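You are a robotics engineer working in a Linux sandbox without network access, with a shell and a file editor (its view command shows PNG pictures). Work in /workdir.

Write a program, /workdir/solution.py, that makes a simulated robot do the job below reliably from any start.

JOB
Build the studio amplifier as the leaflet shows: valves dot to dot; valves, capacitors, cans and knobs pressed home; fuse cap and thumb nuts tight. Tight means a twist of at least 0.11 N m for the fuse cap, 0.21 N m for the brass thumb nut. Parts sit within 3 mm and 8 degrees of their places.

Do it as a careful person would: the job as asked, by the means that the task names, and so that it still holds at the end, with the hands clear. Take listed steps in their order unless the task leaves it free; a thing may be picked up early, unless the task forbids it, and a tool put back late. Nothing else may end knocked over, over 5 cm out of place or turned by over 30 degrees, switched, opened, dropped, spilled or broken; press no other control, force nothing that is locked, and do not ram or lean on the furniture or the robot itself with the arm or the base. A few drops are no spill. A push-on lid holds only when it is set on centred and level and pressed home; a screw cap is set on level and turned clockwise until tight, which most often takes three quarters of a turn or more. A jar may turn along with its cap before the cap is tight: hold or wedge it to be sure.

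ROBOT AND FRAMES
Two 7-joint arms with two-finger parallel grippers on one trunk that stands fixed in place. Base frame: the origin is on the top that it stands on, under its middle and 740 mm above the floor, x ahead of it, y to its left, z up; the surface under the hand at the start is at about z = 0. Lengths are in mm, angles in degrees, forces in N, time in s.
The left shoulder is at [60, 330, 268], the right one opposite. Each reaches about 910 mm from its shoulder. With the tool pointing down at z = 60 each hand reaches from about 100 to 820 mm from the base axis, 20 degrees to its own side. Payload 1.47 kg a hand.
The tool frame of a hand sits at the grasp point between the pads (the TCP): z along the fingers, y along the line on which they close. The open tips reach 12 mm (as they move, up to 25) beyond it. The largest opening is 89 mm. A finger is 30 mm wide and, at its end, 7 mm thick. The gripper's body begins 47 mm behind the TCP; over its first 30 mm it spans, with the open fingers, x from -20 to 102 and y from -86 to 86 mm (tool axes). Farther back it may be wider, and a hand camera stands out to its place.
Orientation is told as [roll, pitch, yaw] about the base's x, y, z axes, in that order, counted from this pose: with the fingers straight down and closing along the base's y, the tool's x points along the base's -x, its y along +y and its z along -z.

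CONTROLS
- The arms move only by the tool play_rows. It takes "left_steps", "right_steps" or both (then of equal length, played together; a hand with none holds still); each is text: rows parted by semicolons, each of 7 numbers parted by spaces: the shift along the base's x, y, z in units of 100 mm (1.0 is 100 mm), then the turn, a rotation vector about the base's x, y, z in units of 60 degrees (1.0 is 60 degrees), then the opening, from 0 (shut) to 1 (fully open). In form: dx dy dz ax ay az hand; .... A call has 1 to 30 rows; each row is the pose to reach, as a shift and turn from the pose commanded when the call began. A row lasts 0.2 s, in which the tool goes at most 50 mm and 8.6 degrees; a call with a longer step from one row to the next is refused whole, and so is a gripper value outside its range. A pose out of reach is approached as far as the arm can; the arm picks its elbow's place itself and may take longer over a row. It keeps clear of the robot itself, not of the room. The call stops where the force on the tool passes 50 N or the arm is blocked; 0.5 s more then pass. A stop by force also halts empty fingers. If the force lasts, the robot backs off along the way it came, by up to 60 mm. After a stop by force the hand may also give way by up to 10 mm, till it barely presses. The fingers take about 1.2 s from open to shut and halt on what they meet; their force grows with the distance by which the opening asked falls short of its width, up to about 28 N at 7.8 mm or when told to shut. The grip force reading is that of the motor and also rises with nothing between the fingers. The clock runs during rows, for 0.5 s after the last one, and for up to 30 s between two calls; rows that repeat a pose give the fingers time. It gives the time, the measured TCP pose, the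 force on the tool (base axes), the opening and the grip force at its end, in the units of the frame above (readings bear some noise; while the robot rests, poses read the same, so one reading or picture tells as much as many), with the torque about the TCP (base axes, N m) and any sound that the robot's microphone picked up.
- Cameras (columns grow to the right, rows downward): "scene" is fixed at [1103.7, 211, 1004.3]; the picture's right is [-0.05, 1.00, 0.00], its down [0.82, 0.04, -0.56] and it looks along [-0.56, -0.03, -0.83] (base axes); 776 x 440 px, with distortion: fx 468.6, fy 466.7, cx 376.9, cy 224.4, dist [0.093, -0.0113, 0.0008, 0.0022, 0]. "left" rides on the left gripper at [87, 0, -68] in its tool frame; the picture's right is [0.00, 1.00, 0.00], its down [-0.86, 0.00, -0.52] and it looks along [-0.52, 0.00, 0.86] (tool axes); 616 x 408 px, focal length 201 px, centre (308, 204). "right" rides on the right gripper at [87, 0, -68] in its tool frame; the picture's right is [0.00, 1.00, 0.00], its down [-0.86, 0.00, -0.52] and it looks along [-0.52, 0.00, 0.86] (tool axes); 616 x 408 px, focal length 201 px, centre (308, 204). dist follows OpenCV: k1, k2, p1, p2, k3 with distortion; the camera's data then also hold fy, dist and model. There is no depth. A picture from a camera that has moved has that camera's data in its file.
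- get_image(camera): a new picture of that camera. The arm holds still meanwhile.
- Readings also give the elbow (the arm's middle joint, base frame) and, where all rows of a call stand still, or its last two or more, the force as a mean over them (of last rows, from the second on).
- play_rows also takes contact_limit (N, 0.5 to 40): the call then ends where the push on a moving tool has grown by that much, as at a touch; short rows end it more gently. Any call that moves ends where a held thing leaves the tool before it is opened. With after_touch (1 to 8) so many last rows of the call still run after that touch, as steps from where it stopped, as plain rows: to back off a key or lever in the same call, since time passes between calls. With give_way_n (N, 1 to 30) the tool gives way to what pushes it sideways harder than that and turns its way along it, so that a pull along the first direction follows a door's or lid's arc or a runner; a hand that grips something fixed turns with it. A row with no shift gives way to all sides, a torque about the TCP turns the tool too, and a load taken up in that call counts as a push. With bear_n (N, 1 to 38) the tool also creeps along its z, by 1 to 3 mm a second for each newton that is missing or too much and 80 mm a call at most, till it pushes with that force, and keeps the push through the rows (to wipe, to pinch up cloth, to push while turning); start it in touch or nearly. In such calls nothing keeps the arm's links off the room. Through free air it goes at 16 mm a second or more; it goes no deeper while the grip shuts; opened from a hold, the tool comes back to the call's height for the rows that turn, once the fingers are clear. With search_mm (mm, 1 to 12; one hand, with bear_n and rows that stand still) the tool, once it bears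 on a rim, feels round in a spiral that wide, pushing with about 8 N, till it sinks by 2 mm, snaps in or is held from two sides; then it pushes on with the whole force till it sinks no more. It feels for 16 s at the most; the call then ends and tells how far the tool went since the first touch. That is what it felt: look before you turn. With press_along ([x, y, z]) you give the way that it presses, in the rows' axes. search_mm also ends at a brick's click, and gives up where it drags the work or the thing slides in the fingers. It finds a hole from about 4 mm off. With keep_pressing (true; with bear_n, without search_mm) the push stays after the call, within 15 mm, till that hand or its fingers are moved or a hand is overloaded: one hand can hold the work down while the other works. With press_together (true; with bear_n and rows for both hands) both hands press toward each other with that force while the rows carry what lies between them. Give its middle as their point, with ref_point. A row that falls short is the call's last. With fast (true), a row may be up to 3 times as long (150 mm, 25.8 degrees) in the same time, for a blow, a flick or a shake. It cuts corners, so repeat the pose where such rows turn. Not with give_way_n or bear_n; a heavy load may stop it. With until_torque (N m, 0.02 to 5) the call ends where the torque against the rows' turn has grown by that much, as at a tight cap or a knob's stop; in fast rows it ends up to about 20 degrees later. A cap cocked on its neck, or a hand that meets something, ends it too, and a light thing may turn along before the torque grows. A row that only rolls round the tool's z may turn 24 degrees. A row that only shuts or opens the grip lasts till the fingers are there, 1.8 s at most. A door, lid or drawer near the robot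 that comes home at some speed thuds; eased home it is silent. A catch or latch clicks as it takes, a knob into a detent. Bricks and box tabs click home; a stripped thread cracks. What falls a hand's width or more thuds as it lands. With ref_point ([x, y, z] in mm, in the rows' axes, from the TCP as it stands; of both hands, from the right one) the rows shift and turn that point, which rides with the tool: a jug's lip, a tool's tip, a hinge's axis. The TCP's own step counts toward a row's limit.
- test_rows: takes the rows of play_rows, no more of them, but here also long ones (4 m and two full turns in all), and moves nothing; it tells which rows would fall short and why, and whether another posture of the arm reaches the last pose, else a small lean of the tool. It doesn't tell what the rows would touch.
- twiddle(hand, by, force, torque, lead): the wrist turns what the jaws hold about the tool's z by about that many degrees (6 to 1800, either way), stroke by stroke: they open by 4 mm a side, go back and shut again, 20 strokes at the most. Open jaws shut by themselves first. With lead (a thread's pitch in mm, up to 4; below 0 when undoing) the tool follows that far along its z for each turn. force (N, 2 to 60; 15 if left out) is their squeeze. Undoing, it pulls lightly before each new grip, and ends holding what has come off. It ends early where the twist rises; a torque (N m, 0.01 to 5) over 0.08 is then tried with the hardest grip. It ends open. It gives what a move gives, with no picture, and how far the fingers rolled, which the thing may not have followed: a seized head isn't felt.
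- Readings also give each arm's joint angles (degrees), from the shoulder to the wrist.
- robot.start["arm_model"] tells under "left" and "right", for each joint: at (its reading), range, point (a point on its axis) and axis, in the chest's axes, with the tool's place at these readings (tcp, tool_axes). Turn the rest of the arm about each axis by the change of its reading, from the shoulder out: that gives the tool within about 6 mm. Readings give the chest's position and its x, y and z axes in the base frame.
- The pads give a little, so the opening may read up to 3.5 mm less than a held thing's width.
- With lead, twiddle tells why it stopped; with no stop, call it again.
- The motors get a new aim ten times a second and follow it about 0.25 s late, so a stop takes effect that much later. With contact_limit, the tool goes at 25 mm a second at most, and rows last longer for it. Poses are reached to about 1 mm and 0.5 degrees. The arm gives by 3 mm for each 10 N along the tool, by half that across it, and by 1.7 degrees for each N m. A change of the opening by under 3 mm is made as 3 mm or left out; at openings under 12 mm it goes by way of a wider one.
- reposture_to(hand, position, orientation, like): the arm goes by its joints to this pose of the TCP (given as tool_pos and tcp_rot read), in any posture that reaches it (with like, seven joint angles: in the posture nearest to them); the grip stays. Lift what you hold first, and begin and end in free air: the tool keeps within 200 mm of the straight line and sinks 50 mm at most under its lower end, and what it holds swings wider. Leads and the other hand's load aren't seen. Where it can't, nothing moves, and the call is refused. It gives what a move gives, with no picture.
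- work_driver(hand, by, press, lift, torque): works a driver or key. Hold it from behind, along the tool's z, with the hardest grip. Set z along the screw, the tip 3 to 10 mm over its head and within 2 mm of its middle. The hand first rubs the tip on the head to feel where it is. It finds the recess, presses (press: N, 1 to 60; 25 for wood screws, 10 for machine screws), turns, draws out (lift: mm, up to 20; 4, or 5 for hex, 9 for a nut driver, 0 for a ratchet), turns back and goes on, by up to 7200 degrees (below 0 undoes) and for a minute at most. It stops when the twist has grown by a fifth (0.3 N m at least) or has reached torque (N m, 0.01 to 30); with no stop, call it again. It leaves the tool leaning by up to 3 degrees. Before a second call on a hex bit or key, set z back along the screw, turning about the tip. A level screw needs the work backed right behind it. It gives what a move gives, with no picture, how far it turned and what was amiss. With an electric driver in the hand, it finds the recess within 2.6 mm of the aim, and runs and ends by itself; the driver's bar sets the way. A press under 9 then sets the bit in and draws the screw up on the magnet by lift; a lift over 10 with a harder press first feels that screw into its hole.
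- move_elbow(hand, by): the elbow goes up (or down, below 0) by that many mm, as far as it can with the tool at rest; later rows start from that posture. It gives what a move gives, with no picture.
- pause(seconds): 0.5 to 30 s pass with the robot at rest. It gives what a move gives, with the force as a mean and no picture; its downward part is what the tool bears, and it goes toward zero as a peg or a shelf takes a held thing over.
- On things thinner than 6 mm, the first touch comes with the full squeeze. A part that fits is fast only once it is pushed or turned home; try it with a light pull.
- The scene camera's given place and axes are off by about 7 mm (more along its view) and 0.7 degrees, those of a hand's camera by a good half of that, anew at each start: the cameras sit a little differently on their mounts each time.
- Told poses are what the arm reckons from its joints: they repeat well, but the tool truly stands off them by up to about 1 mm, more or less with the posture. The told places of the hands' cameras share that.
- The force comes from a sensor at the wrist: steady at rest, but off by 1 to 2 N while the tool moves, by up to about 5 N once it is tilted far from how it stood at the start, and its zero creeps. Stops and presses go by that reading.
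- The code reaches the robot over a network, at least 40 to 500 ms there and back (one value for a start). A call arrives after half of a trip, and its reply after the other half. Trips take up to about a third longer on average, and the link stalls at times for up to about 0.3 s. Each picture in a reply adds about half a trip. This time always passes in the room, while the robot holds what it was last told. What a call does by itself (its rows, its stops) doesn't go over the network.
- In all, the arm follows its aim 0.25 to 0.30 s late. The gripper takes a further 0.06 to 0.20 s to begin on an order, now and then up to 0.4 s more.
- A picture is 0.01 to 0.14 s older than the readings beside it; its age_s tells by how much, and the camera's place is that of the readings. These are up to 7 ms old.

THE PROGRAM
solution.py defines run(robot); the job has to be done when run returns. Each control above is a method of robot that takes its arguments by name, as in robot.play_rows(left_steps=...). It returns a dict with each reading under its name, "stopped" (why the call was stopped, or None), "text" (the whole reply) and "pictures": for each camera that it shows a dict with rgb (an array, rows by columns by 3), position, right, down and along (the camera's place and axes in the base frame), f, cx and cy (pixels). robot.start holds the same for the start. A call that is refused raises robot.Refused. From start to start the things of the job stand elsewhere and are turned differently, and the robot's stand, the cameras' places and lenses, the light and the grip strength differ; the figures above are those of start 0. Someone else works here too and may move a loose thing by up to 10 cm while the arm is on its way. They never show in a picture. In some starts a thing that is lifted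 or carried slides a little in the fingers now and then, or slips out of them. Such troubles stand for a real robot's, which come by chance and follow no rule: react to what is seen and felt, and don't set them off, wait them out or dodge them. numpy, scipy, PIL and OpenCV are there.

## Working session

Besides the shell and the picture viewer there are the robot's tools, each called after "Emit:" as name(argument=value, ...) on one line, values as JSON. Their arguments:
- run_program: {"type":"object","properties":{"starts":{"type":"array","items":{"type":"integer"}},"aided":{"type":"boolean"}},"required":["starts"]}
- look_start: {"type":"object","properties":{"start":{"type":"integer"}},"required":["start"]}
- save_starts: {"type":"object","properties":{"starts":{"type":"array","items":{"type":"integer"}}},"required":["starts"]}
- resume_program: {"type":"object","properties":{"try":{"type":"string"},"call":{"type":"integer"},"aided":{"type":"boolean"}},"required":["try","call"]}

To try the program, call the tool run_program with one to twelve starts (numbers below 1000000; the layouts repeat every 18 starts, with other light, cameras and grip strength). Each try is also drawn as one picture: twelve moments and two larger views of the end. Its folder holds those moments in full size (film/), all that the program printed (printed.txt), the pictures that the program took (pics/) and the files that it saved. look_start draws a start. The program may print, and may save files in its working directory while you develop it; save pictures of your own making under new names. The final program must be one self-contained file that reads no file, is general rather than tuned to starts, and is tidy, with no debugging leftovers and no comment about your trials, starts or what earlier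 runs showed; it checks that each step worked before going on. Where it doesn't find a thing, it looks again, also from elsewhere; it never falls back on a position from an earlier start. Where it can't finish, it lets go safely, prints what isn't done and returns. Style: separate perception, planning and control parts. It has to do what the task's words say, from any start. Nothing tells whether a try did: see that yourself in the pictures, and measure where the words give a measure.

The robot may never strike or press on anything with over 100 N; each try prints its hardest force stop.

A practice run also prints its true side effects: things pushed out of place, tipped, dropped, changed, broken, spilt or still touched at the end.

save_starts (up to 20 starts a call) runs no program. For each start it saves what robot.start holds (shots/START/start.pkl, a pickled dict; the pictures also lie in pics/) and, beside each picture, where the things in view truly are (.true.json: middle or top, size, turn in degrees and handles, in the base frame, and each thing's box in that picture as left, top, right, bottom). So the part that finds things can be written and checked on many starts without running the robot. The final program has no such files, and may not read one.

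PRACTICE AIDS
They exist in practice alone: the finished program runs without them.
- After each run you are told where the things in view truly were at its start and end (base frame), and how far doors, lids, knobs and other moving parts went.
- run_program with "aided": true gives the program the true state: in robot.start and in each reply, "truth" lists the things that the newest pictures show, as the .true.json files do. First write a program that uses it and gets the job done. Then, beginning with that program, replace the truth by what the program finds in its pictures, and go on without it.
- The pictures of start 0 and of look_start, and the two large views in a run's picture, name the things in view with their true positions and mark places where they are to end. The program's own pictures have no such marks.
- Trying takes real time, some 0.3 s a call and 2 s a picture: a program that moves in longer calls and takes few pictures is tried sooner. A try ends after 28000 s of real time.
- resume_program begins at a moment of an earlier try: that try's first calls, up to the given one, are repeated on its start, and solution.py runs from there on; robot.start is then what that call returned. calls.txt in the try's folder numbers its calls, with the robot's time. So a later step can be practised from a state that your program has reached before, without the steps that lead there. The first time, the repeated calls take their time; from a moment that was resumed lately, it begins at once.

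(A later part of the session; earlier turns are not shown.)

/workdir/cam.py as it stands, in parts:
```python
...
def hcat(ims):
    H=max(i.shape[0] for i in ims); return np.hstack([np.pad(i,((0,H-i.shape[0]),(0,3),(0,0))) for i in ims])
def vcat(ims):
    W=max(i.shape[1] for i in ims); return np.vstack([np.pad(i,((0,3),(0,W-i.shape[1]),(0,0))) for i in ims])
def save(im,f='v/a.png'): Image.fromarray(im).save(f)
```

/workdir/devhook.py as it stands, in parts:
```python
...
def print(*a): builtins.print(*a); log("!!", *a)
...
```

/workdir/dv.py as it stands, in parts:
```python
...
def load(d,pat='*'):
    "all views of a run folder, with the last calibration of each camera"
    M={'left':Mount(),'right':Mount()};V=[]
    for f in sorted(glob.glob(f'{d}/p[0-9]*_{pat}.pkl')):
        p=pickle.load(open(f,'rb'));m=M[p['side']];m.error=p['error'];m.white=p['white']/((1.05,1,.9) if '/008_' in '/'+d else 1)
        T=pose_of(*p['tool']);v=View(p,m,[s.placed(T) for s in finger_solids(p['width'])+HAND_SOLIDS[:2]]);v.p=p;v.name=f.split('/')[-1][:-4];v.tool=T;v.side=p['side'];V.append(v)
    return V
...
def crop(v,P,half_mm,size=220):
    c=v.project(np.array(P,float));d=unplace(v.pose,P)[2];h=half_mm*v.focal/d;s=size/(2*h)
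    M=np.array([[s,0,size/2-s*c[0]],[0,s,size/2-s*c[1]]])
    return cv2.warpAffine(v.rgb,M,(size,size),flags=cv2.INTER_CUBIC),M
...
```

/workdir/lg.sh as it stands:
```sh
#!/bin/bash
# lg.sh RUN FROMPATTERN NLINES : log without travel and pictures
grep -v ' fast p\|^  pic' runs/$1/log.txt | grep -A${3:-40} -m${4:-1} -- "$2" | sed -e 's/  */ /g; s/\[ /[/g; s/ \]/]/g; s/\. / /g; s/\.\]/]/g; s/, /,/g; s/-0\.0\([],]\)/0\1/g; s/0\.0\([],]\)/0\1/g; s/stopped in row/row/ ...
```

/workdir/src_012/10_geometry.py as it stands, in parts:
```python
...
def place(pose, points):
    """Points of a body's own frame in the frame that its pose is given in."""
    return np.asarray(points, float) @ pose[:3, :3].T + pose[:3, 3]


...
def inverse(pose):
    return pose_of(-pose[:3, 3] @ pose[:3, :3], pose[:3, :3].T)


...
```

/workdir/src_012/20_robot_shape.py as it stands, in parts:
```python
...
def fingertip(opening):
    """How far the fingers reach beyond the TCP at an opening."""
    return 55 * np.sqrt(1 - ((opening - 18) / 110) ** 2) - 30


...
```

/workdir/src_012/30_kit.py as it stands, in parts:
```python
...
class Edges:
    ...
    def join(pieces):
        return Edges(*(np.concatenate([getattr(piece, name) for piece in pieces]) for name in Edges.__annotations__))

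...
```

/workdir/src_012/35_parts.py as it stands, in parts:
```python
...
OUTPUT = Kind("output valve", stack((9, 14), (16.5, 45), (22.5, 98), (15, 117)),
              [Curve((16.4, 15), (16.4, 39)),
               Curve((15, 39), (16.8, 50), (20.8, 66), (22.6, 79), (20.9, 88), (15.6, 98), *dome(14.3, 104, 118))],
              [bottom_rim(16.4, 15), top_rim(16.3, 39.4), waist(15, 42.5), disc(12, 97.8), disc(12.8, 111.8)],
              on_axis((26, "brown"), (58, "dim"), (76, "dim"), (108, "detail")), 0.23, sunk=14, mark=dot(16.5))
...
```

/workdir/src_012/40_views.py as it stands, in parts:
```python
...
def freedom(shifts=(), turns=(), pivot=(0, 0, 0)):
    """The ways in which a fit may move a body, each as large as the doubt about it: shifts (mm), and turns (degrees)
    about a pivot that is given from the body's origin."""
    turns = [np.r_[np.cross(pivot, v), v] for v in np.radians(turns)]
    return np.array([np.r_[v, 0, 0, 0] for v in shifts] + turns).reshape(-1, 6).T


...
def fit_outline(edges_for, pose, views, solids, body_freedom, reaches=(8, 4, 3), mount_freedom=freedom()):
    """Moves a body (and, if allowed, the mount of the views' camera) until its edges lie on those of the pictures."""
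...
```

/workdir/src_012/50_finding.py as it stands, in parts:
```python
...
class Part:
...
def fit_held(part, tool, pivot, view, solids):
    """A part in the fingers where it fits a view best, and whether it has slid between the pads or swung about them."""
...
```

```bash
cd /workdir; ./lg.sh 012_start68 "STEP output valve (62" 125 1 200 | grep -v "repo1"
```

```text
STEP output valve (62,0) cpu48
EXAMINE output valve True 0.43 at[240.6 -78.9 6 46.3 0] mark 0.7
GRASP output valve right spin30 pitch0 cost5.4 open59 socket
CONFIRM output valve True 0.41 at[240 -78.3 6 46.3 0] mark None
 #424 t777 r play1 p[240.8 -77.8 159.6] h76.3 l0.1 F[0.3 0.4 0.3] T[-0.05,0.04,0] w59.2
 #425 t781 r play15 conta=6 p[239.4 -78.3 88.9] h76.3 l0.1 F[0.3 0.4 0.1] T[-0.04,0.04,-0.01] w59.2
 #426 t783 r play1 p[239.8 -77.9 89.4] h76.2 l0.1 F[0.4 0.3 0.2] T[-0.02,0.07,-0.01] w44.0
 #427 t785 r play6 p[239.6 -78.6 174.2] h76.2 l0.1 F[0.7 0.2 -0.4] T[-0.01,0.1,-0.02] w43.7 foot90.9
LOAD output valve True 0.16 slid0 at[445 184.3 198.9 44.7 0.6] mark None in tool [-1.9 -0.5 82.3] [0.7 0.4 -57]
LINEUP True 0.64 n368 at[398.4 138.7 0 44.7 0]
 #430 t795 r play28 conta=6 p[442.5 180.5 141.2] h74.6 l0.6 F[0.3 0.2 -0.3] T[-0.01,0.05,-0.01] w43.3 foot58.9
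LOAD output valve True 0.17 slid0 at[442.6 179.3 59.6 44.6 0.4] mark None in tool [0.4 -0.8 81.6] [0.1 0.4 -57]
LINEUP True 0.44 n360 at[398.7 138.9 0 44.7 0]
 #432 t796 r play1 p[442.5 183.9 138.4] h74.6 l0.6 F[0.5 0.3 -0.3] T[-0.01,0.07,0] w43.3 foot56.8
 #433 t797 r play1 p[442.9 182.7 137.6] h74.6 l0.6 F[0.4 0.3 -0.3] T[-0.03,0.06,-0.01] w43.3 foot56.0
 #434 t798 r play8 conta=3 p[443.1 182.9 131.5] h74.6 l0.6 F[0.2 0.1 0.5] T[-0.02,0.04,0] w43.3 foot49.9 ['row 4: CONTACT']
 #435 t800 r play4 bear_=8 p[442.1 182.7 131.6] h74.6 l0.1 F[-0.2 -0.4 8] T[-0.09,0.07,0] w43.3 foot50.0
 #436 t801 r play4 bear_=13 p[442.4 182.7 131.6] h75.0 l0.5 F[-0.1 -0.2 12.8] T[-0.11,0.07,0] w43.3 foot50.0
 #437 t802 r play4 bear_=18 p[442.8 183.7 131.5] h74.5 l0.5 F[0.3 -0.4 17] T[-0.13,0.07,-0.01] w43.3 foot49.9
 #438 t804 r play4 bear_=2 p[442.3 182.7 131.3] h74.9 l0.9 F[1 1.2 2.8] T[0.06,0.03,-0.01] w43.3 foot49.7
 #439 t805 r play2 conta=10 p[441.9 182 138.7] h74.9 l1.0 F[0.4 0.2 -0.6] T[-0.01,0.06,-0.02] w43.3 foot57.1
 #440 t806 r play1 conta=6 p[443.5 185.9 140.2] h74.9 l0.6 F[0.5 0.3 -0.5] T[-0.03,0.07,-0.01] w43.3 foot58.6
LOAD output valve True 0.19 slid1 at[443.6 188.6 59 44.9 1.5] mark None in tool [-3.1 -0.1 81.2] [1.7 0.3 -57]
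LINEUP True 0.43 n353 at[398.8 138.9 0 44.7 0]
 #442 t807 r play1 p[443.9 184.5 138.3] h74.4 l1.6 F[0.5 0.5 -0.2] T[-0.04,0.07,-0.01] w43.3 foot57.1
 #443 t808 r play1 p[443.6 184.2 136.4] h74.9 l1.6 F[0.4 0.3 -0.4] T[-0.03,0.06,-0.01] w43.3 foot55.2
 #444 t809 r play8 conta=3 p[443.8 184.3 131.3] h74.9 l1.6 F[0.3 0.2 0.5] T[-0.01,0.05,-0.01] w43.3 foot50.1 ['row 4: CONTACT']
 #445 t811 r play4 bear_=8 p[443.6 184 131.3] h74.9 l1.3 F[-0.4 -0.4 8] T[-0.06,0.09,-0.01] w43.3 foot50.1
 #446 t812 r play4 bear_=13 p[443.5 184.3 131.3] h74.9 l1.5 F[-0.3 0.3 12.6] T[-0.13,0.09,-0.01] w43.3 foot50.1
 #447 t814 r play4 bear_=18 p[443.7 184.7 131.2] h74.8 l1.5 F[-0.2 0.4 17.1] T[-0.09,0.07,-0.01] w43.3 foot50.0
 #448 t815 r play4 bear_=2 p[443.5 183.1 129.2] h74.8 l2.5 F[0.3 -0.4 1.5] T[-0.07,0.02,0] w43.3 foot48.0
 #449 t816 r play3 conta=10 p[443.3 183.7 140.4] h74.9 l2.4 F[0.4 0.2 -0.5] T[-0.02,0.06,-0.01] w43.3 foot59.2
 #450 t817 r play1 conta=6 p[442.6 179.4 140.7] h74.9 l1.6 F[0.4 0.3 -0.6] T[-0.04,0.06,-0.01] w43.3 foot59.5
LOAD output valve True 0.18 slid0 at[442.5 180.3 59.7 44.9 0.7] mark None in tool [-3.1 -0.3 80.9] [2.3 0.7 -57]
LINEUP True 0.45 n365 at[398.4 138.8 0 44.7 0]
 #452 t818 r play1 p[441.9 179.6 136.3] h74.4 l2.4 F[0.1 0.3 -0.7] T[-0.02,0.03,-0.01] w43.3 foot55.3
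 #453 t819 r play1 p[442.8 180.3 137.2] h74.9 l2.4 F[0.5 0.3 -0.6] T[-0.03,0.09,-0.01] w43.3 foot56.2
 #454 t821 r play8 conta=3 p[443 181 129.3] h74.9 l2.4 F[0.6 0.7 0.6] T[0.01,0.06,0] w43.3 foot48.3 ['row 5: CONTACT']
 #455 t822 r play4 bear_=8 p[442.7 180.7 129.2] h74.9 l2.0 F[0.1 1 7.7] T[-0.06,0.06,-0.01] w43.3 foot48.2
 #456 t824 r play4 bear_=13 p[443 181.2 129.1] h74.9 l2.5 F[0 0.9 12.2] T[-0.13,0,-0.01] w43.3 foot48.1
 #457 t825 r play4 bear_=18 p[442.7 181.5 128.9] h75.0 l1.9 F[0.1 2 16.8] T[-0.16,-0.04,0.01] w43.3 foot47.9
 #458 t826 r play4 bear_=2 p[443.5 181.4 129.1] h74.4 l3.0 F[1.3 2 2.8] T[0.13,-0.04,0] w43.3 foot48.1
 #459 t828 r play3 conta=10 p[442.2 180.1 138.1] h74.4 l3.4 F[0.4 0.2 -0.6] T[-0.02,0.06,-0.02] w43.3 foot57.1
 #460 t828 r play1 conta=6 p[443.3 182.4 139.3] h81.7 l2.1 F[0.6 0 -0.4] T[0.03,0.08,-0.01] w43.3 foot58.3
LOAD output valve True 0.15 slid0 at[442.7 183.2 58.1 51.7 0.4] mark None in tool [-3.5 -0.3 81.1] [2.2 0.3 -57]
LINEUP True 0.44 n368 at[398.4 138.5 0 44.7 0]
 #462 t830 r play1 p[443.6 181.7 138] h81.6 l2.4 F[0.5 0.1 -0.4] T[-0.01,0.07,-0.01] w43.3 foot56.8
 #463 t830 r play1 p[441.8 181.5 137.2] h82.1 l2.2 F[0.5 0.3 -0.3] T[-0.03,0.08,-0.01] w43.3 foot56.0
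 #464 t832 r play8 conta=3 p[442.5 181.6 129.3] h81.8 l2.2 F[0.2 0 0.6] T[0,0.05,-0.01] w43.3 foot48.1 ['row 5: CONTACT']
 #465 t834 r play4 bear_=8 p[442.1 181.6 129.1] h81.8 l2.2 F[-0.4 -0.4 7.8] T[-0.16,0.05,-0.01] w43.3 foot47.9
 #466 t835 r play4 bear_=13 p[442.6 182.2 129] h81.8 l1.6 F[-0.4 0.2 12] T[-0.18,-0.01,-0.02] w43.3 foot47.8
 #467 t836 r play4 bear_=18 p[442.3 183.8 128.4] h81.8 l1.9 F[-0.3 1.1 17.5] T[-0.18,-0.11,0] w43.3 foot47.2
 #468 t838 r play4 bear_=2 p[442.7 183.4 128.6] h81.4 l2.4 F[1 2.2 3.2] T[0.12,-0.03,-0.01] w43.3 foot47.4
 #469 t839 r play3 conta=10 p[442.1 181.2 137] h81.3 l3.1 F[0.3 0 -0.3] T[0.02,0.04,-0.03] w43.3 foot55.8
 #470 t840 r play2 conta=6 p[441.2 182 140.7] h68.3 l2.3 F[0.6 0.1 -0.4] T[-0.01,0.09,-0.03] w43.3 foot59.5
LOAD output valve True 0.16 slid0 at[440.7 181.7 59.3 38.3 0.6] mark None in tool [-2.8 0.2 81.4] [1.7 0.3 -57]
LINEUP True 0.46 n360 at[398.6 138.8 0 44.7 0]
 #472 t841 r play1 p[443.8 181.8 137.6] h67.2 l2.0 F[0.3 0.2 -0.2] T[-0.01,0.05,0] w43.3 foot56.2
 #473 t842 r play1 p[443.5 181.8 137.4] h67.8 l1.6 F[0.5 0.2 -0.5] T[-0.02,0.07,-0.01] w43.3 foot56.0
 #474 t844 r play8 conta=3 p[443.4 182.6 130.5] h67.8 l1.6 F[0.4 0.2 0.5] T[0.04,0.09,-0.01] w43.3 foot49.1 ['row 5: CONTACT']
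 #475 t845 r play4 bear_=8 p[442.9 182.2 130.4] h67.7 l1.2 F[-0.2 -0.1 7.9] T[-0.05,0.06,-0.02] w43.3 foot49.0
 #476 t846 r play4 bear_=13 p[443.3 182.4 130.4] h67.7 l1.5 F[-1 -0.1 12.6] T[-0.11,0.03,-0.02] w43.3 foot49.0
 #477 t848 r play4 bear_=18 p[442.9 182.2 130.4] h67.7 l1.2 F[-0.9 -0.2 16.9] T[-0.1,-0.02,-0.02] w43.3 foot49.0
 #478 t849 r play4 bear_=2 p[442.2 182.5 130.1] h67.8 l2.2 F[0.9 2.6 1.7] T[0.21,-0.02,0.02] w43.3 foot48.7
 #479 t850 r play3 conta=10 p[442.6 181.3 137.9] h67.7 l2.8 F[0.4 0.1 -0.6] T[0,0.06,-0.01] w43.3 foot56.5
 #480 t852 r play1 conta=6 p[441.6 183.9 140.8] h74.4 l1.6 F[0.4 0.1 -0.6] T[0,0.06,-0.02] w43.3 foot59.4
LOAD output valve True 0.16 slid0 at[441.2 184.2 59.3 44.4 0.5] mark None in tool [-2.4 -0.1 81.5] [1.3 0.8 -57]
LINEUP True 0.44 n361 at[398.5 138.7 0 44.7 0]
 #482 t853 r play1 p[441.9 183.9 137.6] h74.9 l1.4 F[0.4 0 -0.5] T[0.02,0.06,-0.01] w43.3 foot56.1
 #483 t854 r play1 p[442.3 183.1 137.3] h74.9 l1.4 F[0.3 0 -0.6] T[0.01,0.05,-0.01] w43.3 foot55.8
 #484 t855 r play8 conta=3 p[442.1 182.6 129.3] h74.8 l1.4 F[0.6 -0.3 0] T[0.01,0.05,-0.01] w43.3 foot47.8 ['row 5: CONTACT']
 #485 t856 r play4 bear_=8 p[442.1 182.7 128.7] h74.7 l1.7 F[0.3 -1.3 7.8] T[-0.24,0,-0.02] w43.3 foot47.2
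 #486 t858 r play4 bear_=13 p[441.8 183.1 128.5] h74.7 l1.0 F[0.3 -0.4 12] T[-0.28,-0.08,-0.01] w43.3 foot47.0
 #487 t859 r play4 bear_=18 p[441.7 183.6 128.1] h74.7 l0.8 F[0.9 1 16.8] T[-0.28,-0.16,0] w43.3 foot46.6
 #488 t861 r play4 bear_=2 p[442.9 183.4 128.5] h74.8 l1.9 F[2.4 1.3 2.7] T[0.09,-0.17,0.02] w43.3 foot47.0
 #489 t862 r play3 conta=10 p[441.2 182.4 137.9] h74.7 l2.5 F[0.5 0.2 -0.5] T[-0.01,0.07,-0.02] w43.3 foot56.4
 #490 t863 r play2 conta=6 p[445.7 179.4 140.3] h74.7 l1.4 F[0.2 0.2 -0.3] T[-0.01,0.04,-0.01] w43.3 foot58.8
LOAD output valve True 0.14 slid0 at[444.8 179.4 59.4 44.7 0.7] mark None in tool [-1.4 -0.3 80.9] [0.9 0.1 -57]
LINEUP True 0.44 n366 at[398.7 138.7 0 44.7 0]
 #492 t864 r play1 p[445 180.4 137.1] h74.7 l0.9 F[0.6 0 -0.4] T[0.01,0.1,-0.02] w43.3 foot56.2
 #493 t865 r play1 p[443.4 181.1 136.5] h74.7 l1.0 F[0.4 0 -0.4] T[0.02,0.06,-0.02] w43.3 foot55.6
 #494 t866 r play8 conta=3 p[444.5 180.7 130.4] h74.7 l1.0 F[0.1 0.2 0.4] T[-0.01,0.07,-0.01] w43.3 foot49.5 ['row 5: CONTACT']
 #495 t868 r play4 bear_=8 p[443.8 180.5 130.5] h74.7 l0.8 F[-0.6 -0.7 7.9] T[-0.16,0.13,-0.02] w43.3 foot49.6
 #496 t869 r play4 bear_=13 p[444 180.9 130.5] h74.6 l0.8 F[-0.7 -1.4 12.4] T[-0.23,0.08,-0.03] w43.3 foot49.6
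 #497 t871 r play4 bear_=18 p[443.9 181.1 130.3] h74.6 l0.9 F[-0.6 -0.1 16.8] T[-0.2,0.09,-0.03] w43.3 foot49.4
 #498 t872 r play4 bear_=2 p[443.9 180.5 130.1] h74.6 l1.2 F[0.9 0.8 2.9] T[0.07,0.04,-0.01] w43.3 foot49.2
 #499 t873 r play2 conta=10 p[443.2 179.7 137.7] h74.6 l1.7 F[0.6 0.1 -0.5] T[-0.01,0.08,-0.02] w43.3 foot56.8
 #500 t874 r play1 conta=6 p[444.9 182.4 140] h74.5 l1.2 F[0.4 0.3 -0.6] T[-0.03,0.06,-0.02] w43.3 foot59.1
LOAD output valve True 0.15 slid0 at[445 182.4 59.1 44.5 0.8] mark None in tool [-1.7 -0.1 80.9] [0.7 0.6 -57]
LINEUP True 0.44 n362 at[398.6 138.8 0 44.6 0]
 #502 t875 r play1 p[446.2 182.8 137.7] h74.6 l0.7 F[0.1 0 -0.7] T[0.03,0.02,0] w43.3 foot56.8
 #503 t876 r play1 p[445.3 181.4 136.1] h75.0 l0.8 F[0.2 0.1 -0.5] T[0.01,0.03,-0.02] w43.3 foot55.2
 #504 t878 r play8 conta=3 p[445.5 181.9 130.2] h74.5 l1.3 F[0.1 0.3 0.4] T[-0.05,0.07,-0.01] w43.3 foot49.3 ['row 5: CONTACT']
 #505 t879 r play4 bear_=8 p[445.2 181.7 130.2] h74.5 l0.9 F[-0.2 0.1 7.5] T[-0.09,0.1,-0.02] w43.3 foot49.3
 #506 t881 r play4 bear_=13 p[445.2 181.7 130.2] h74.5 l0.9 F[-0.4 -1.3 12.7] T[-0.21,0.07,-0.01] w43.3 foot49.3
 #507 t882 r play4 bear_=18 p[445.4 182 130.2] h74.5 l1.1 F[-0.8 -1.4 17] T[-0.15,-0.01,-0.03] w43.3 foot49.3
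 #508 t884 r play4 bear_=2 p[445.9 182 130.3] h74.6 l1.6 F[0.6 1.2 2.6] T[0.07,-0.04,0] w43.3 foot49.4
 #509 t884 r play2 conta=10 p[444.5 180.3 137.5] h75.1 l2.1 F[0 0.2 -1] T[-0.01,0.01,-0.02] w43.3 foot56.6
 #510 t885 r play1 conta=6 p[441.3 181.7 140.2] h74.6 l1.0 F[0.5 0.2 -0.5] T[-0.01,0.07,-0.02] w43.3 foot59.3
LOAD output valve False 0.13 slid0 at[440.6 182.6 59.3 44.6 0.1] mark - in tool [-1.7 -0.1 80.9] [0.7 0.6 -57]
LINEUP True 0.43 n363 at[398.4 138.6 0 44.6 0]
 #512 t886 r play1 p[440.7 180.2 137.8] h74.5 l1.0 F[0.4 0.4 -0.4] T[-0.04,0.05,-0.02] w43.3 foot56.9
 #513 t887 r play1 p[441.2 180.4 135.7] h74.5 l0.5 F[0.4 0.2 -0.4] T[-0.01,0.07,-0.01] w43.3 foot54.8
 #514 t889 r play8 conta=3 p[440.4 180.9 130.5] h74.5 l0.6 F[0.3 0.4 0.1] T[-0.02,0.1,-0.01] w43.3 foot49.6 ['row 5: CONTACT']
 #515 t890 r play4 bear_=8 p[440.2 180.6 130.5] h74.5 l0.3 F[-0.5 -0.4 7.3] T[-0.11,0.11,-0.02] w43.3 foot49.6
 #516 t892 r play4 bear_=13 p[440.3 181.1 130.4] h74.5 l0.6 F[-0.4 -0.2 12.6] T[-0.19,0.07,-0.02] w43.3 foot49.5
 #517 t893 r play4 bear_=18 p[440.7 181.1 130.4] h74.4 l0.5 F[0.2 -0.5 17] T[-0.23,0.05,-0.02] w43.3 foot49.5
 #518 t895 r play4 bear_=2 p[440.8 181.4 130.4] h74.5 l0.9 F[0.9 1.3 2.6] T[0.03,0.03,0] w43.3 foot49.5
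 #519 t896 r play2 conta=10 p[439.3 179.8 137.9] h74.5 l1.1 F[0.6 0.4 -0.4] T[-0.03,0.09,-0.02] w43.3 foot57.0
!! Setback: the output valve finds no way in.
RECOVER
 #520 t898 r play10 p[440 179.9 280.1] h74.5 l1.2 F[0.3 0.2 -1] T[-0.01,0.04,-0.02] w43.3 foot199.2
LOAD output valve True 0.16 slid1 at[436.2 167.6 201.7 44.2 8.5] mark None in tool [11.5 -0.4 78.6] [-7.4 0.3 -56.5]
LOAD output valve True 0.16 slid1 at[178.7 19.9 104.5 -37.1 3.5] mark -92.5 in tool [4.4 -0.4 80.9] [-4 0.4 -56.9]
LINEUP True 0.80 n125 at[204.5 -114.4 0 45.5 0]
LOAD output valve True 0.15 slid0 at[178.9 13.7 104.1 -36.6 0.7] mark -3.5 in tool [3.9 -1 82.1] [-4.2 1 -56.8]
LINEUP True 0.77 n132 at[204.6 -114.4 0 45.4 0]
 #526 t908 r play16 conta=6 p[178.1 10 110.2] h-269.7 l4.3 F[0.2 0.1 -0.5] T[0.02,0.03,-0.01] w43.3 foot28.0
LOAD output valve False 0.12 slid0 at[177.9 12.1 28 -34.1 0.2] mark - in tool [3.9 -1 82.1] [-4.2 1 -56.8]
LINEUP True 0.76 n112 at[204.8 -114.3 0 45.5 0]
 #528 t908 r play1 p[179.2 11.5 109.2] h89.7 l4.3 F[0.3 -0.1 -0.3] T[0.03,0.05,-0.01] w43.3 foot27.0
 #529 t909 r play1 p[178.2 9.6 107.9] h89.7 l4.2 F[0.3 0.2 -0.6] T[0,0.05,-0.01] w43.3 foot25.7
 #530 t911 r play3 conta=3 p[179.1 10.5 101.3] h89.8 l4.3 F[0.7 0.1 0.2] T[0.02,0.08,0] w43.3 foot19.1 ['row 3: CONTACT']
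 #531 t912 r play1 p[179.1 10.5 101.2] h89.8 l4.3 F[0.6 -0.1 0] T[0.03,0.08,0] w55.5
 #532 t914 r play5 p[179.7 11 185.9] h89.8 l4.3 F[0.6 0.2 -0.3] T[0.02,0.09,0] w55.5
```

```bash
cd /workdir; cat dv.py; cat ev_held.py; grep -n "pic p0\(8\|9\)\|STEP output" runs/012_start68/log.txt | head -40
```

```text
from amp import *
STAND=MAST+COLUMNS
import pickle,glob,time,json,sys
from cam import hcat,vcat,save,grid
np.set_printoptions(precision=2,suppress=True,linewidth=170)
def oldview(f,mount):
    p=pickle.load(open(f,'rb'));T=pose_of(*p['tool'])
    v=View(p,mount,[s.placed(T) for s in finger_solids(p['width'])+HAND_SOLIDS[:2]]);v.p=p;return v
def desc(T): return np.r_[T[:3,3],bearing(T[:3,0]),angle_between(T[:3,2],Z)]
def load(d,pat='*'):
    "all views of a run folder, with the last calibration of each camera"
    M={'left':Mount(),'right':Mount()};V=[]
    for f in sorted(glob.glob(f'{d}/p[0-9]*_{pat}.pkl')):
        p=pickle.load(open(f,'rb'));m=M[p['side']];m.error=p['error'];m.white=p['white']/((1.05,1,.9) if '/008_' in '/'+d else 1)
        T=pose_of(*p['tool']);v=View(p,m,[s.placed(T) for s in finger_solids(p['width'])+HAND_SOLIDS[:2]]);v.p=p;v.name=f.split('/')[-1][:-4];v.tool=T;v.side=p['side'];V.append(v)
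    return V
def truth_of(v): return v.p['truth'] or []
def crop(v,P,half_mm,size=220):
    c=v.project(np.array(P,float));d=unplace(v.pose,P)[2];h=half_mm*v.focal/d;s=size/(2*h)
    M=np.array([[s,0,size/2-s*c[0]],[0,s,size/2-s*c[1]]])
    return cv2.warpAffine(v.rgb,M,(size,size),flags=cv2.INTER_CUBIC),M
def dots(im,M,px,col=(0,255,0)):
    for p in px@M[:,:2].T+M[:,2]:
        x,y=int(round(p[0])),int(round(p[1]))
        if 0<=x<im.shape[1]-1 and 0<=y<im.shape[0]-1: im[y:y+2,x:x+2]=col
    return im
def target_of(v):
    "truth thing that a close-up was aimed at"
    tag=v.name.split('_')[2];c=[t for t in truth_of(v) if t['name'].replace(' ','')==tag]
    if not c: return None
    return min(c,key=lambda t:min(angle_between(np.array(t['centre'])-v.eye,v.pose[:3,2])*2,norm((np.array(t['centre'])-v.tool[:3,3])[:2])))
RUNS=sorted(glob.glob('/workdir/runs/008_*'))
KINDS={'can capacitor':CAPACITOR,'driver valve':DRIVER,'rectifier valve':RECTIFIER,'output valve':OUTPUT,'fluted knob':KNOB,'fuse cap':CAP,'shield can':CAN,'cartridge fuse':FUSE,'valve guard':GUARD,'nut':NUT}
def upright_pose(t): return pose_of((*t['centre'][:2],t['foot_top_z'][0]),turn(Z,t['yaw']))
def overlay(v,K,P,half=None,size=260,col=(0,255,0)):
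    im,M=crop(v,place(P,(0,0,K.height/2)),half or max(K.height*.55,K.solids[0].half[0]*1.1)+10,size)
    return dots(im,M,v.project(place(P,K.outline(unplace(P,v.eye)).points)),col)
def with_nuts(tr):
    t=[t for t in tr if t['name']=='fuse cap'][0];T=pose_of(t['centre'],turn(Z,t['yaw']))
    return tr+[dict(name='nut',centre=place(T,q),yaw=t['yaw'],tilt=0,foot_top_z=[20,36],size=[28,28,16]) for q in((-160,70,-5),(-80,70,-5))]
from dv import *
import amp
rng=np.random.default_rng(1)
CASES=[]
for d in sorted(glob.glob('runs/010_start5*')+glob.glob('runs/010_start6[012]')+glob.glob('runs/009_*')):
    for pat in('high*valve','hover*valve','high*capacitor','hover*capacitor'):
        for v in load(d,pat)[:7]:
            if not v.p.get('load'): continue
            nm,P=v.p['load'];K={k.name:k for k in KINDS.values()}[nm]
            tr=[t for t in truth_of(v) if KINDS.get(t['name']) is K]
            if not tr: continue
            t=min(tr,key=lambda t:norm(np.array(t['centre'])-place(P,K.height/2*Z)))
            if t['tilt']>1 or angle_between(v.tool[:3,2],-Z)>3: continue
            T=pose_of(np.array(t['centre'])-K.height/2*Z,turn(Z,t['yaw']))
            CASES.append((d[-2:],K,v,T,rng.normal(size=3)))
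def evaluate(K,label=''):
    E=[];S=[];sl=0
    for d,k,v,T,r in CASES:
        if k is not K: continue
        x,y,z=v.tool[:3,:3].T
        P=shifted(T,1.2*r[0]*x+0.8*r[2]*z)
        pads=place(v.tool,(fingertip(v.p['width'])-8)*Z)
        seen,slid=fit_held(Part(K,P),v.tool,pads,v,[])
        e=(place(seen.pose,K.height/2*Z)-place(T,K.height/2*Z))@v.tool[:3,:3];f=(seen.pose[:3,3]-T[:3,3])@v.tool[:3,:3]
        E.append(np.r_[e,f[0]]);S.append(seen.score);sl+=slid
    E=np.array(E);print(f'{K.name[:6]} {label:14} n{len(E)} slid{sl} mean',E.mean(0),'sd',E.std(0),'max',abs(E).max(0),f'score {np.mean(S):.2f} min {np.min(S):.2f}')
def ring(r,z,b=0): return Edges.circle((0,0,z),r,b,spacing=2.5)
def band(r,z,b=0): return Edges.circle((0,0,z),r,b,faces=((1,0),(1,0)),spacing=2.5)
if __name__=='__main__':
    new={DRIVER:dict(bottom=bottom_rim(13.8,13.8),neck=band(12.8,41.2),top=top_rim(14.8,38.8),getter=ring(11.8,75),mica=ring(9.8,69.5)),
         RECTIFIER:dict(bottom=bottom_rim(16,13),neck=band(15.5,41),top=top_rim(17.2,38.2),getter=ring(15.5,101),mica=ring(12,90.8)),
         OUTPUT:dict(bottom=bottom_rim(16.5,14.5),neck=band(15,42.5),top=top_rim(17.2,38.8),getter=ring(12.8,111.8),mica=ring(12,97.8))}
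    evaluate(CAPACITOR)
    for K,n in new.items():
        old=list(K.rims);evaluate(K,'old')
        for names in(['bottom','top'],['bottom','top','neck'],['bottom','top','mica'],['bottom','top','getter'],list(n)):
            K.rims=[n[a] for a in names];evaluate(K,'+'.join(a[0] for a in names))
        K.rims=old+[n['neck'],n['getter'],n['mica']];evaluate(K,'old+n+g+m')
516:  pic p080_r_highrectifiervalve.pkl call400
520:  pic p081_r_hoverrectifiervalve.pkl call402
533:STEP output valve (62, 0) cpu48
537:  pic p082_r_examineoutputvalve.pkl call416
540:  pic p083_r_examineoutputvalve.pkl call419
542:  pic p084_r_examineoutputvalve.pkl call421
546:  pic p085_r_overoutputvalve.pkl call423
553:  pic p086_r_highoutputvalve.pkl call429
557:  pic p087_r_hoveroutputvalve.pkl call431
569:  pic p088_r_hoveroutputvalve.pkl call441
581:  pic p089_r_hoveroutputvalve.pkl call451
593:  pic p090_r_hoveroutputvalve.pkl call461
605:  pic p091_r_hoveroutputvalve.pkl call471
617:  pic p092_r_hoveroutputvalve.pkl call481
629:  pic p093_r_hoveroutputvalve.pkl call491
641:  pic p094_r_hoveroutputvalve.pkl call501
653:  pic p095_r_hoveroutputvalve.pkl call511
667:  pic p096_r_hoveroutputvalve.pkl call521
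670:  pic p097_r_highoutputvalve.pkl call523
674:  pic p098_r_highoutputvalve.pkl call525
678:  pic p099_r_hoveroutputvalve.pkl call527
687:STEP output valve (62, 0) cpu51
1063:STEP output valve (62, 0) cpu128
1091:STEP output valve (0, 0) cpu129
1264:STEP output valve (0, 0) cpu164
1435:STEP output valve (0, 0) cpu201
1621:STEP output valve (0, 0) cpu242
```

```bash
cd /workdir; export OMP_NUM_THREADS=1 OPENBLAS_NUM_THREADS=1; cat > t.py <<'E'
from dv import *
V={v.name[:4]:v for v in load('runs/012_start68','*valve')}
ims=[]
for n in ['p082','p083','p084','p085']:
    v=V[n];im,M=crop(v,(241,-80,55),85,300);ims.append(im)
ims2=[]
for n in ['p086','p087','p096','p097']:
    v=V[n];P=v.p['load'][1];im,M=crop(v,place(P,45*Z),75,300);ims2.append(im)
ims3=[]
for n in ['p080','p081']:
    v=V[n];P=v.p['load'][1];im,M=crop(v,place(P,45*Z),75,300);ims3.append(im)
W=load('runs/012_start69','h*outputvalve')
for v in W[:2]:
    P=v.p['load'][1];im,M=crop(v,place(P,45*Z),75,300);ims3.append(im)
save('v/a.png',vcat([hcat(ims),hcat(ims2),hcat(ims3)]))
E
grep -n "def save" -A3 cam.py; python t.py
```

```text
41:def save(im,f='v/a.png'): Image.fromarray(im).save(f)Traceback (most recent call last):
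  File "/workdir/t.py", line 15, in <module>
    save('v/a.png',vcat([hcat(ims),hcat(ims2),hcat(ims3)]))
    ~~~~^^^^^^^^^^^^^^^^^^^^^^^^^^^^^^^^^^^^^^^^^^^^^^^^^^^
  File "/workdir/cam.py", line 41, in save
    def save(im,f='v/a.png'): Image.fromarray(im).save(f)
                              ~~~~~~~~~~~~~~~^^^^
    arr = obj.__array_interface__
          ^^^^^^^^^^^^^^^^^^^^^^^
AttributeError: 'str' object has no attribute '__array_interface__'
```

```bash
cd /workdir; export OMP_NUM_THREADS=1 OPENBLAS_NUM_THREADS=1; sed -i "s|save('v/a.png',vcat(\(.*\)))$|save(vcat(\1))|" t.py; python t.py
```

```text
(no output)
```

View /workdir/v/a.png

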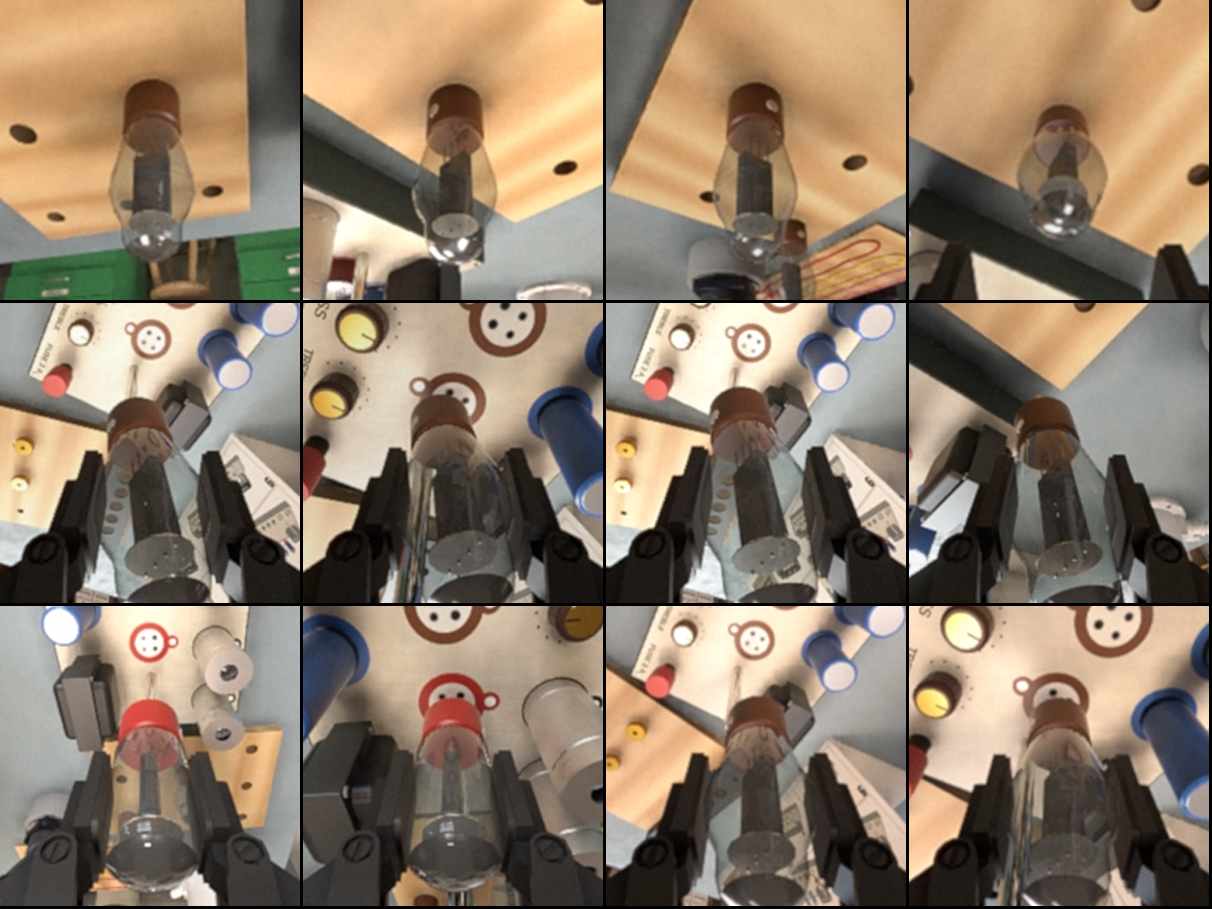

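```bash
cd /workdir; export OMP_NUM_THREADS=1 OPENBLAS_NUM_THREADS=1; cat > t.py <<'E'
from dv import *
for d in sorted(glob.glob('runs/012_*')+glob.glob('runs/010_start5*')):
  out=[]
  for v in load(d,'h*outputvalve')[:6]:
    P=v.p['load'][1];K=OUTPUT;x,y,z=v.tool[:3,:3].T
    pads=place(v.tool,(fingertip(v.p['width'])-8)*Z)
    a,sl=fit_held(Part(K,P),v.tool,pads,v,[])
    piv=place(P,79*Z)-P[:3,3]
    f=fit_outline(K.outline,P,[v],[],freedom([4*x,.4*y,4*z],[7*y,7*x,.4*z],piv),(18,8,4,3))
    ax=(inverse(v.tool)@f.pose)[:3,2]
    out.append(f"w{v.p['width']:.1f} {a.score:.2f}>{f.support:.2f} r{np.degrees(ax[1]):.0f}")
  print(d[-2:],' | '.join(out))
E
python t.py
```

```text
54 w43.9 0.48>0.48 r-0 | w43.9 0.45>0.45 r-0 | w43.9 0.33>0.39 r2 | w44.3 0.53>0.53 r0 | w44.3 0.54>0.54 r0 | w43.9 0.45>0.44 r-0
55 w44.1 0.43>0.43 r0 | w44.1 0.37>0.38 r1 | w44.1 0.43>0.43 r-0 | w44.1 0.42>0.42 r0
56 w43.7 0.32>0.41 r-2 | w43.7 0.36>0.38 r-3 | w43.7 0.29>0.36 r-3 | w43.7 0.31>0.35 r-3 | w43.7 0.30>0.33 r-1 | w43.7 0.41>0.41 r-1
57 w44.2 0.47>0.47 r-0 | w44.2 0.41>0.42 r-0 | w44.2 0.42>0.43 r-0 | w44.2 0.41>0.41 r0
58 
59 w43.9 0.48>0.48 r0 | w43.9 0.42>0.42 r0 | w43.9 0.50>0.50 r0 | w43.9 0.54>0.55 r0 | w44.5 0.49>0.50 r0 | w44.5 0.41>0.42 r0
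66 w44.0 0.37>0.37 r-0 | w44.0 0.33>0.34 r-0 | w44.4 0.41>0.41 r0 | w44.4 0.33>0.32 r-0
67 
68 w43.3 0.16>0.45 r8 | w43.3 0.17>0.43 r8 | w43.3 0.20>0.41 r8 | w43.3 0.18>0.44 r8 | w43.3 0.16>0.39 r8 | w43.3 0.17>0.43 r8
69 w43.9 0.41>0.41 r0 | w43.9 0.35>0.35 r-0 | w44.6 0.41>0.42 r1 | w44.6 0.39>0.39 r1
70 w43.9 0.41>0.41 r1 | w43.9 0.35>0.35 r1 | w43.7 0.43>0.43 r0 | w43.7 0.42>0.42 r0
71 w44.0 0.43>0.43 r0 | w44.0 0.41>0.41 r0 | w44.4 0.41>0.42 r0 | w44.4 0.36>0.35 r0
72 w44.1 0.46>0.46 r0 | w44.1 0.41>0.41 r0 | w44.4 0.43>0.42 r-0 | w44.4 0.38>0.38 r-0
73 w43.9 0.48>0.49 r0 | w43.9 0.41>0.41 r0 | w44.4 0.43>0.43 r-0 | w44.4 0.42>0.41 r-0
74 
75 w44.0 0.37>0.37 r0 | w44.0 0.35>0.35 r0 | w44.5 0.35>0.35 r0 | w44.5 0.32>0.32 r-0
76 w44.0 0.44>0.45 r0 | w44.0 0.38>0.38 r-0 | w43.7 0.27>0.44 r-3 | w43.7 0.36>0.42 r-3 | w43.7 0.30>0.38 r-3 | w43.7 0.31>0.40 r-3
77 w44.4 0.49>0.49 r-0 | w44.4 0.49>0.49 r-0 | w44.4 0.43>0.43 r-0 | w44.4 0.37>0.37 r-0
```

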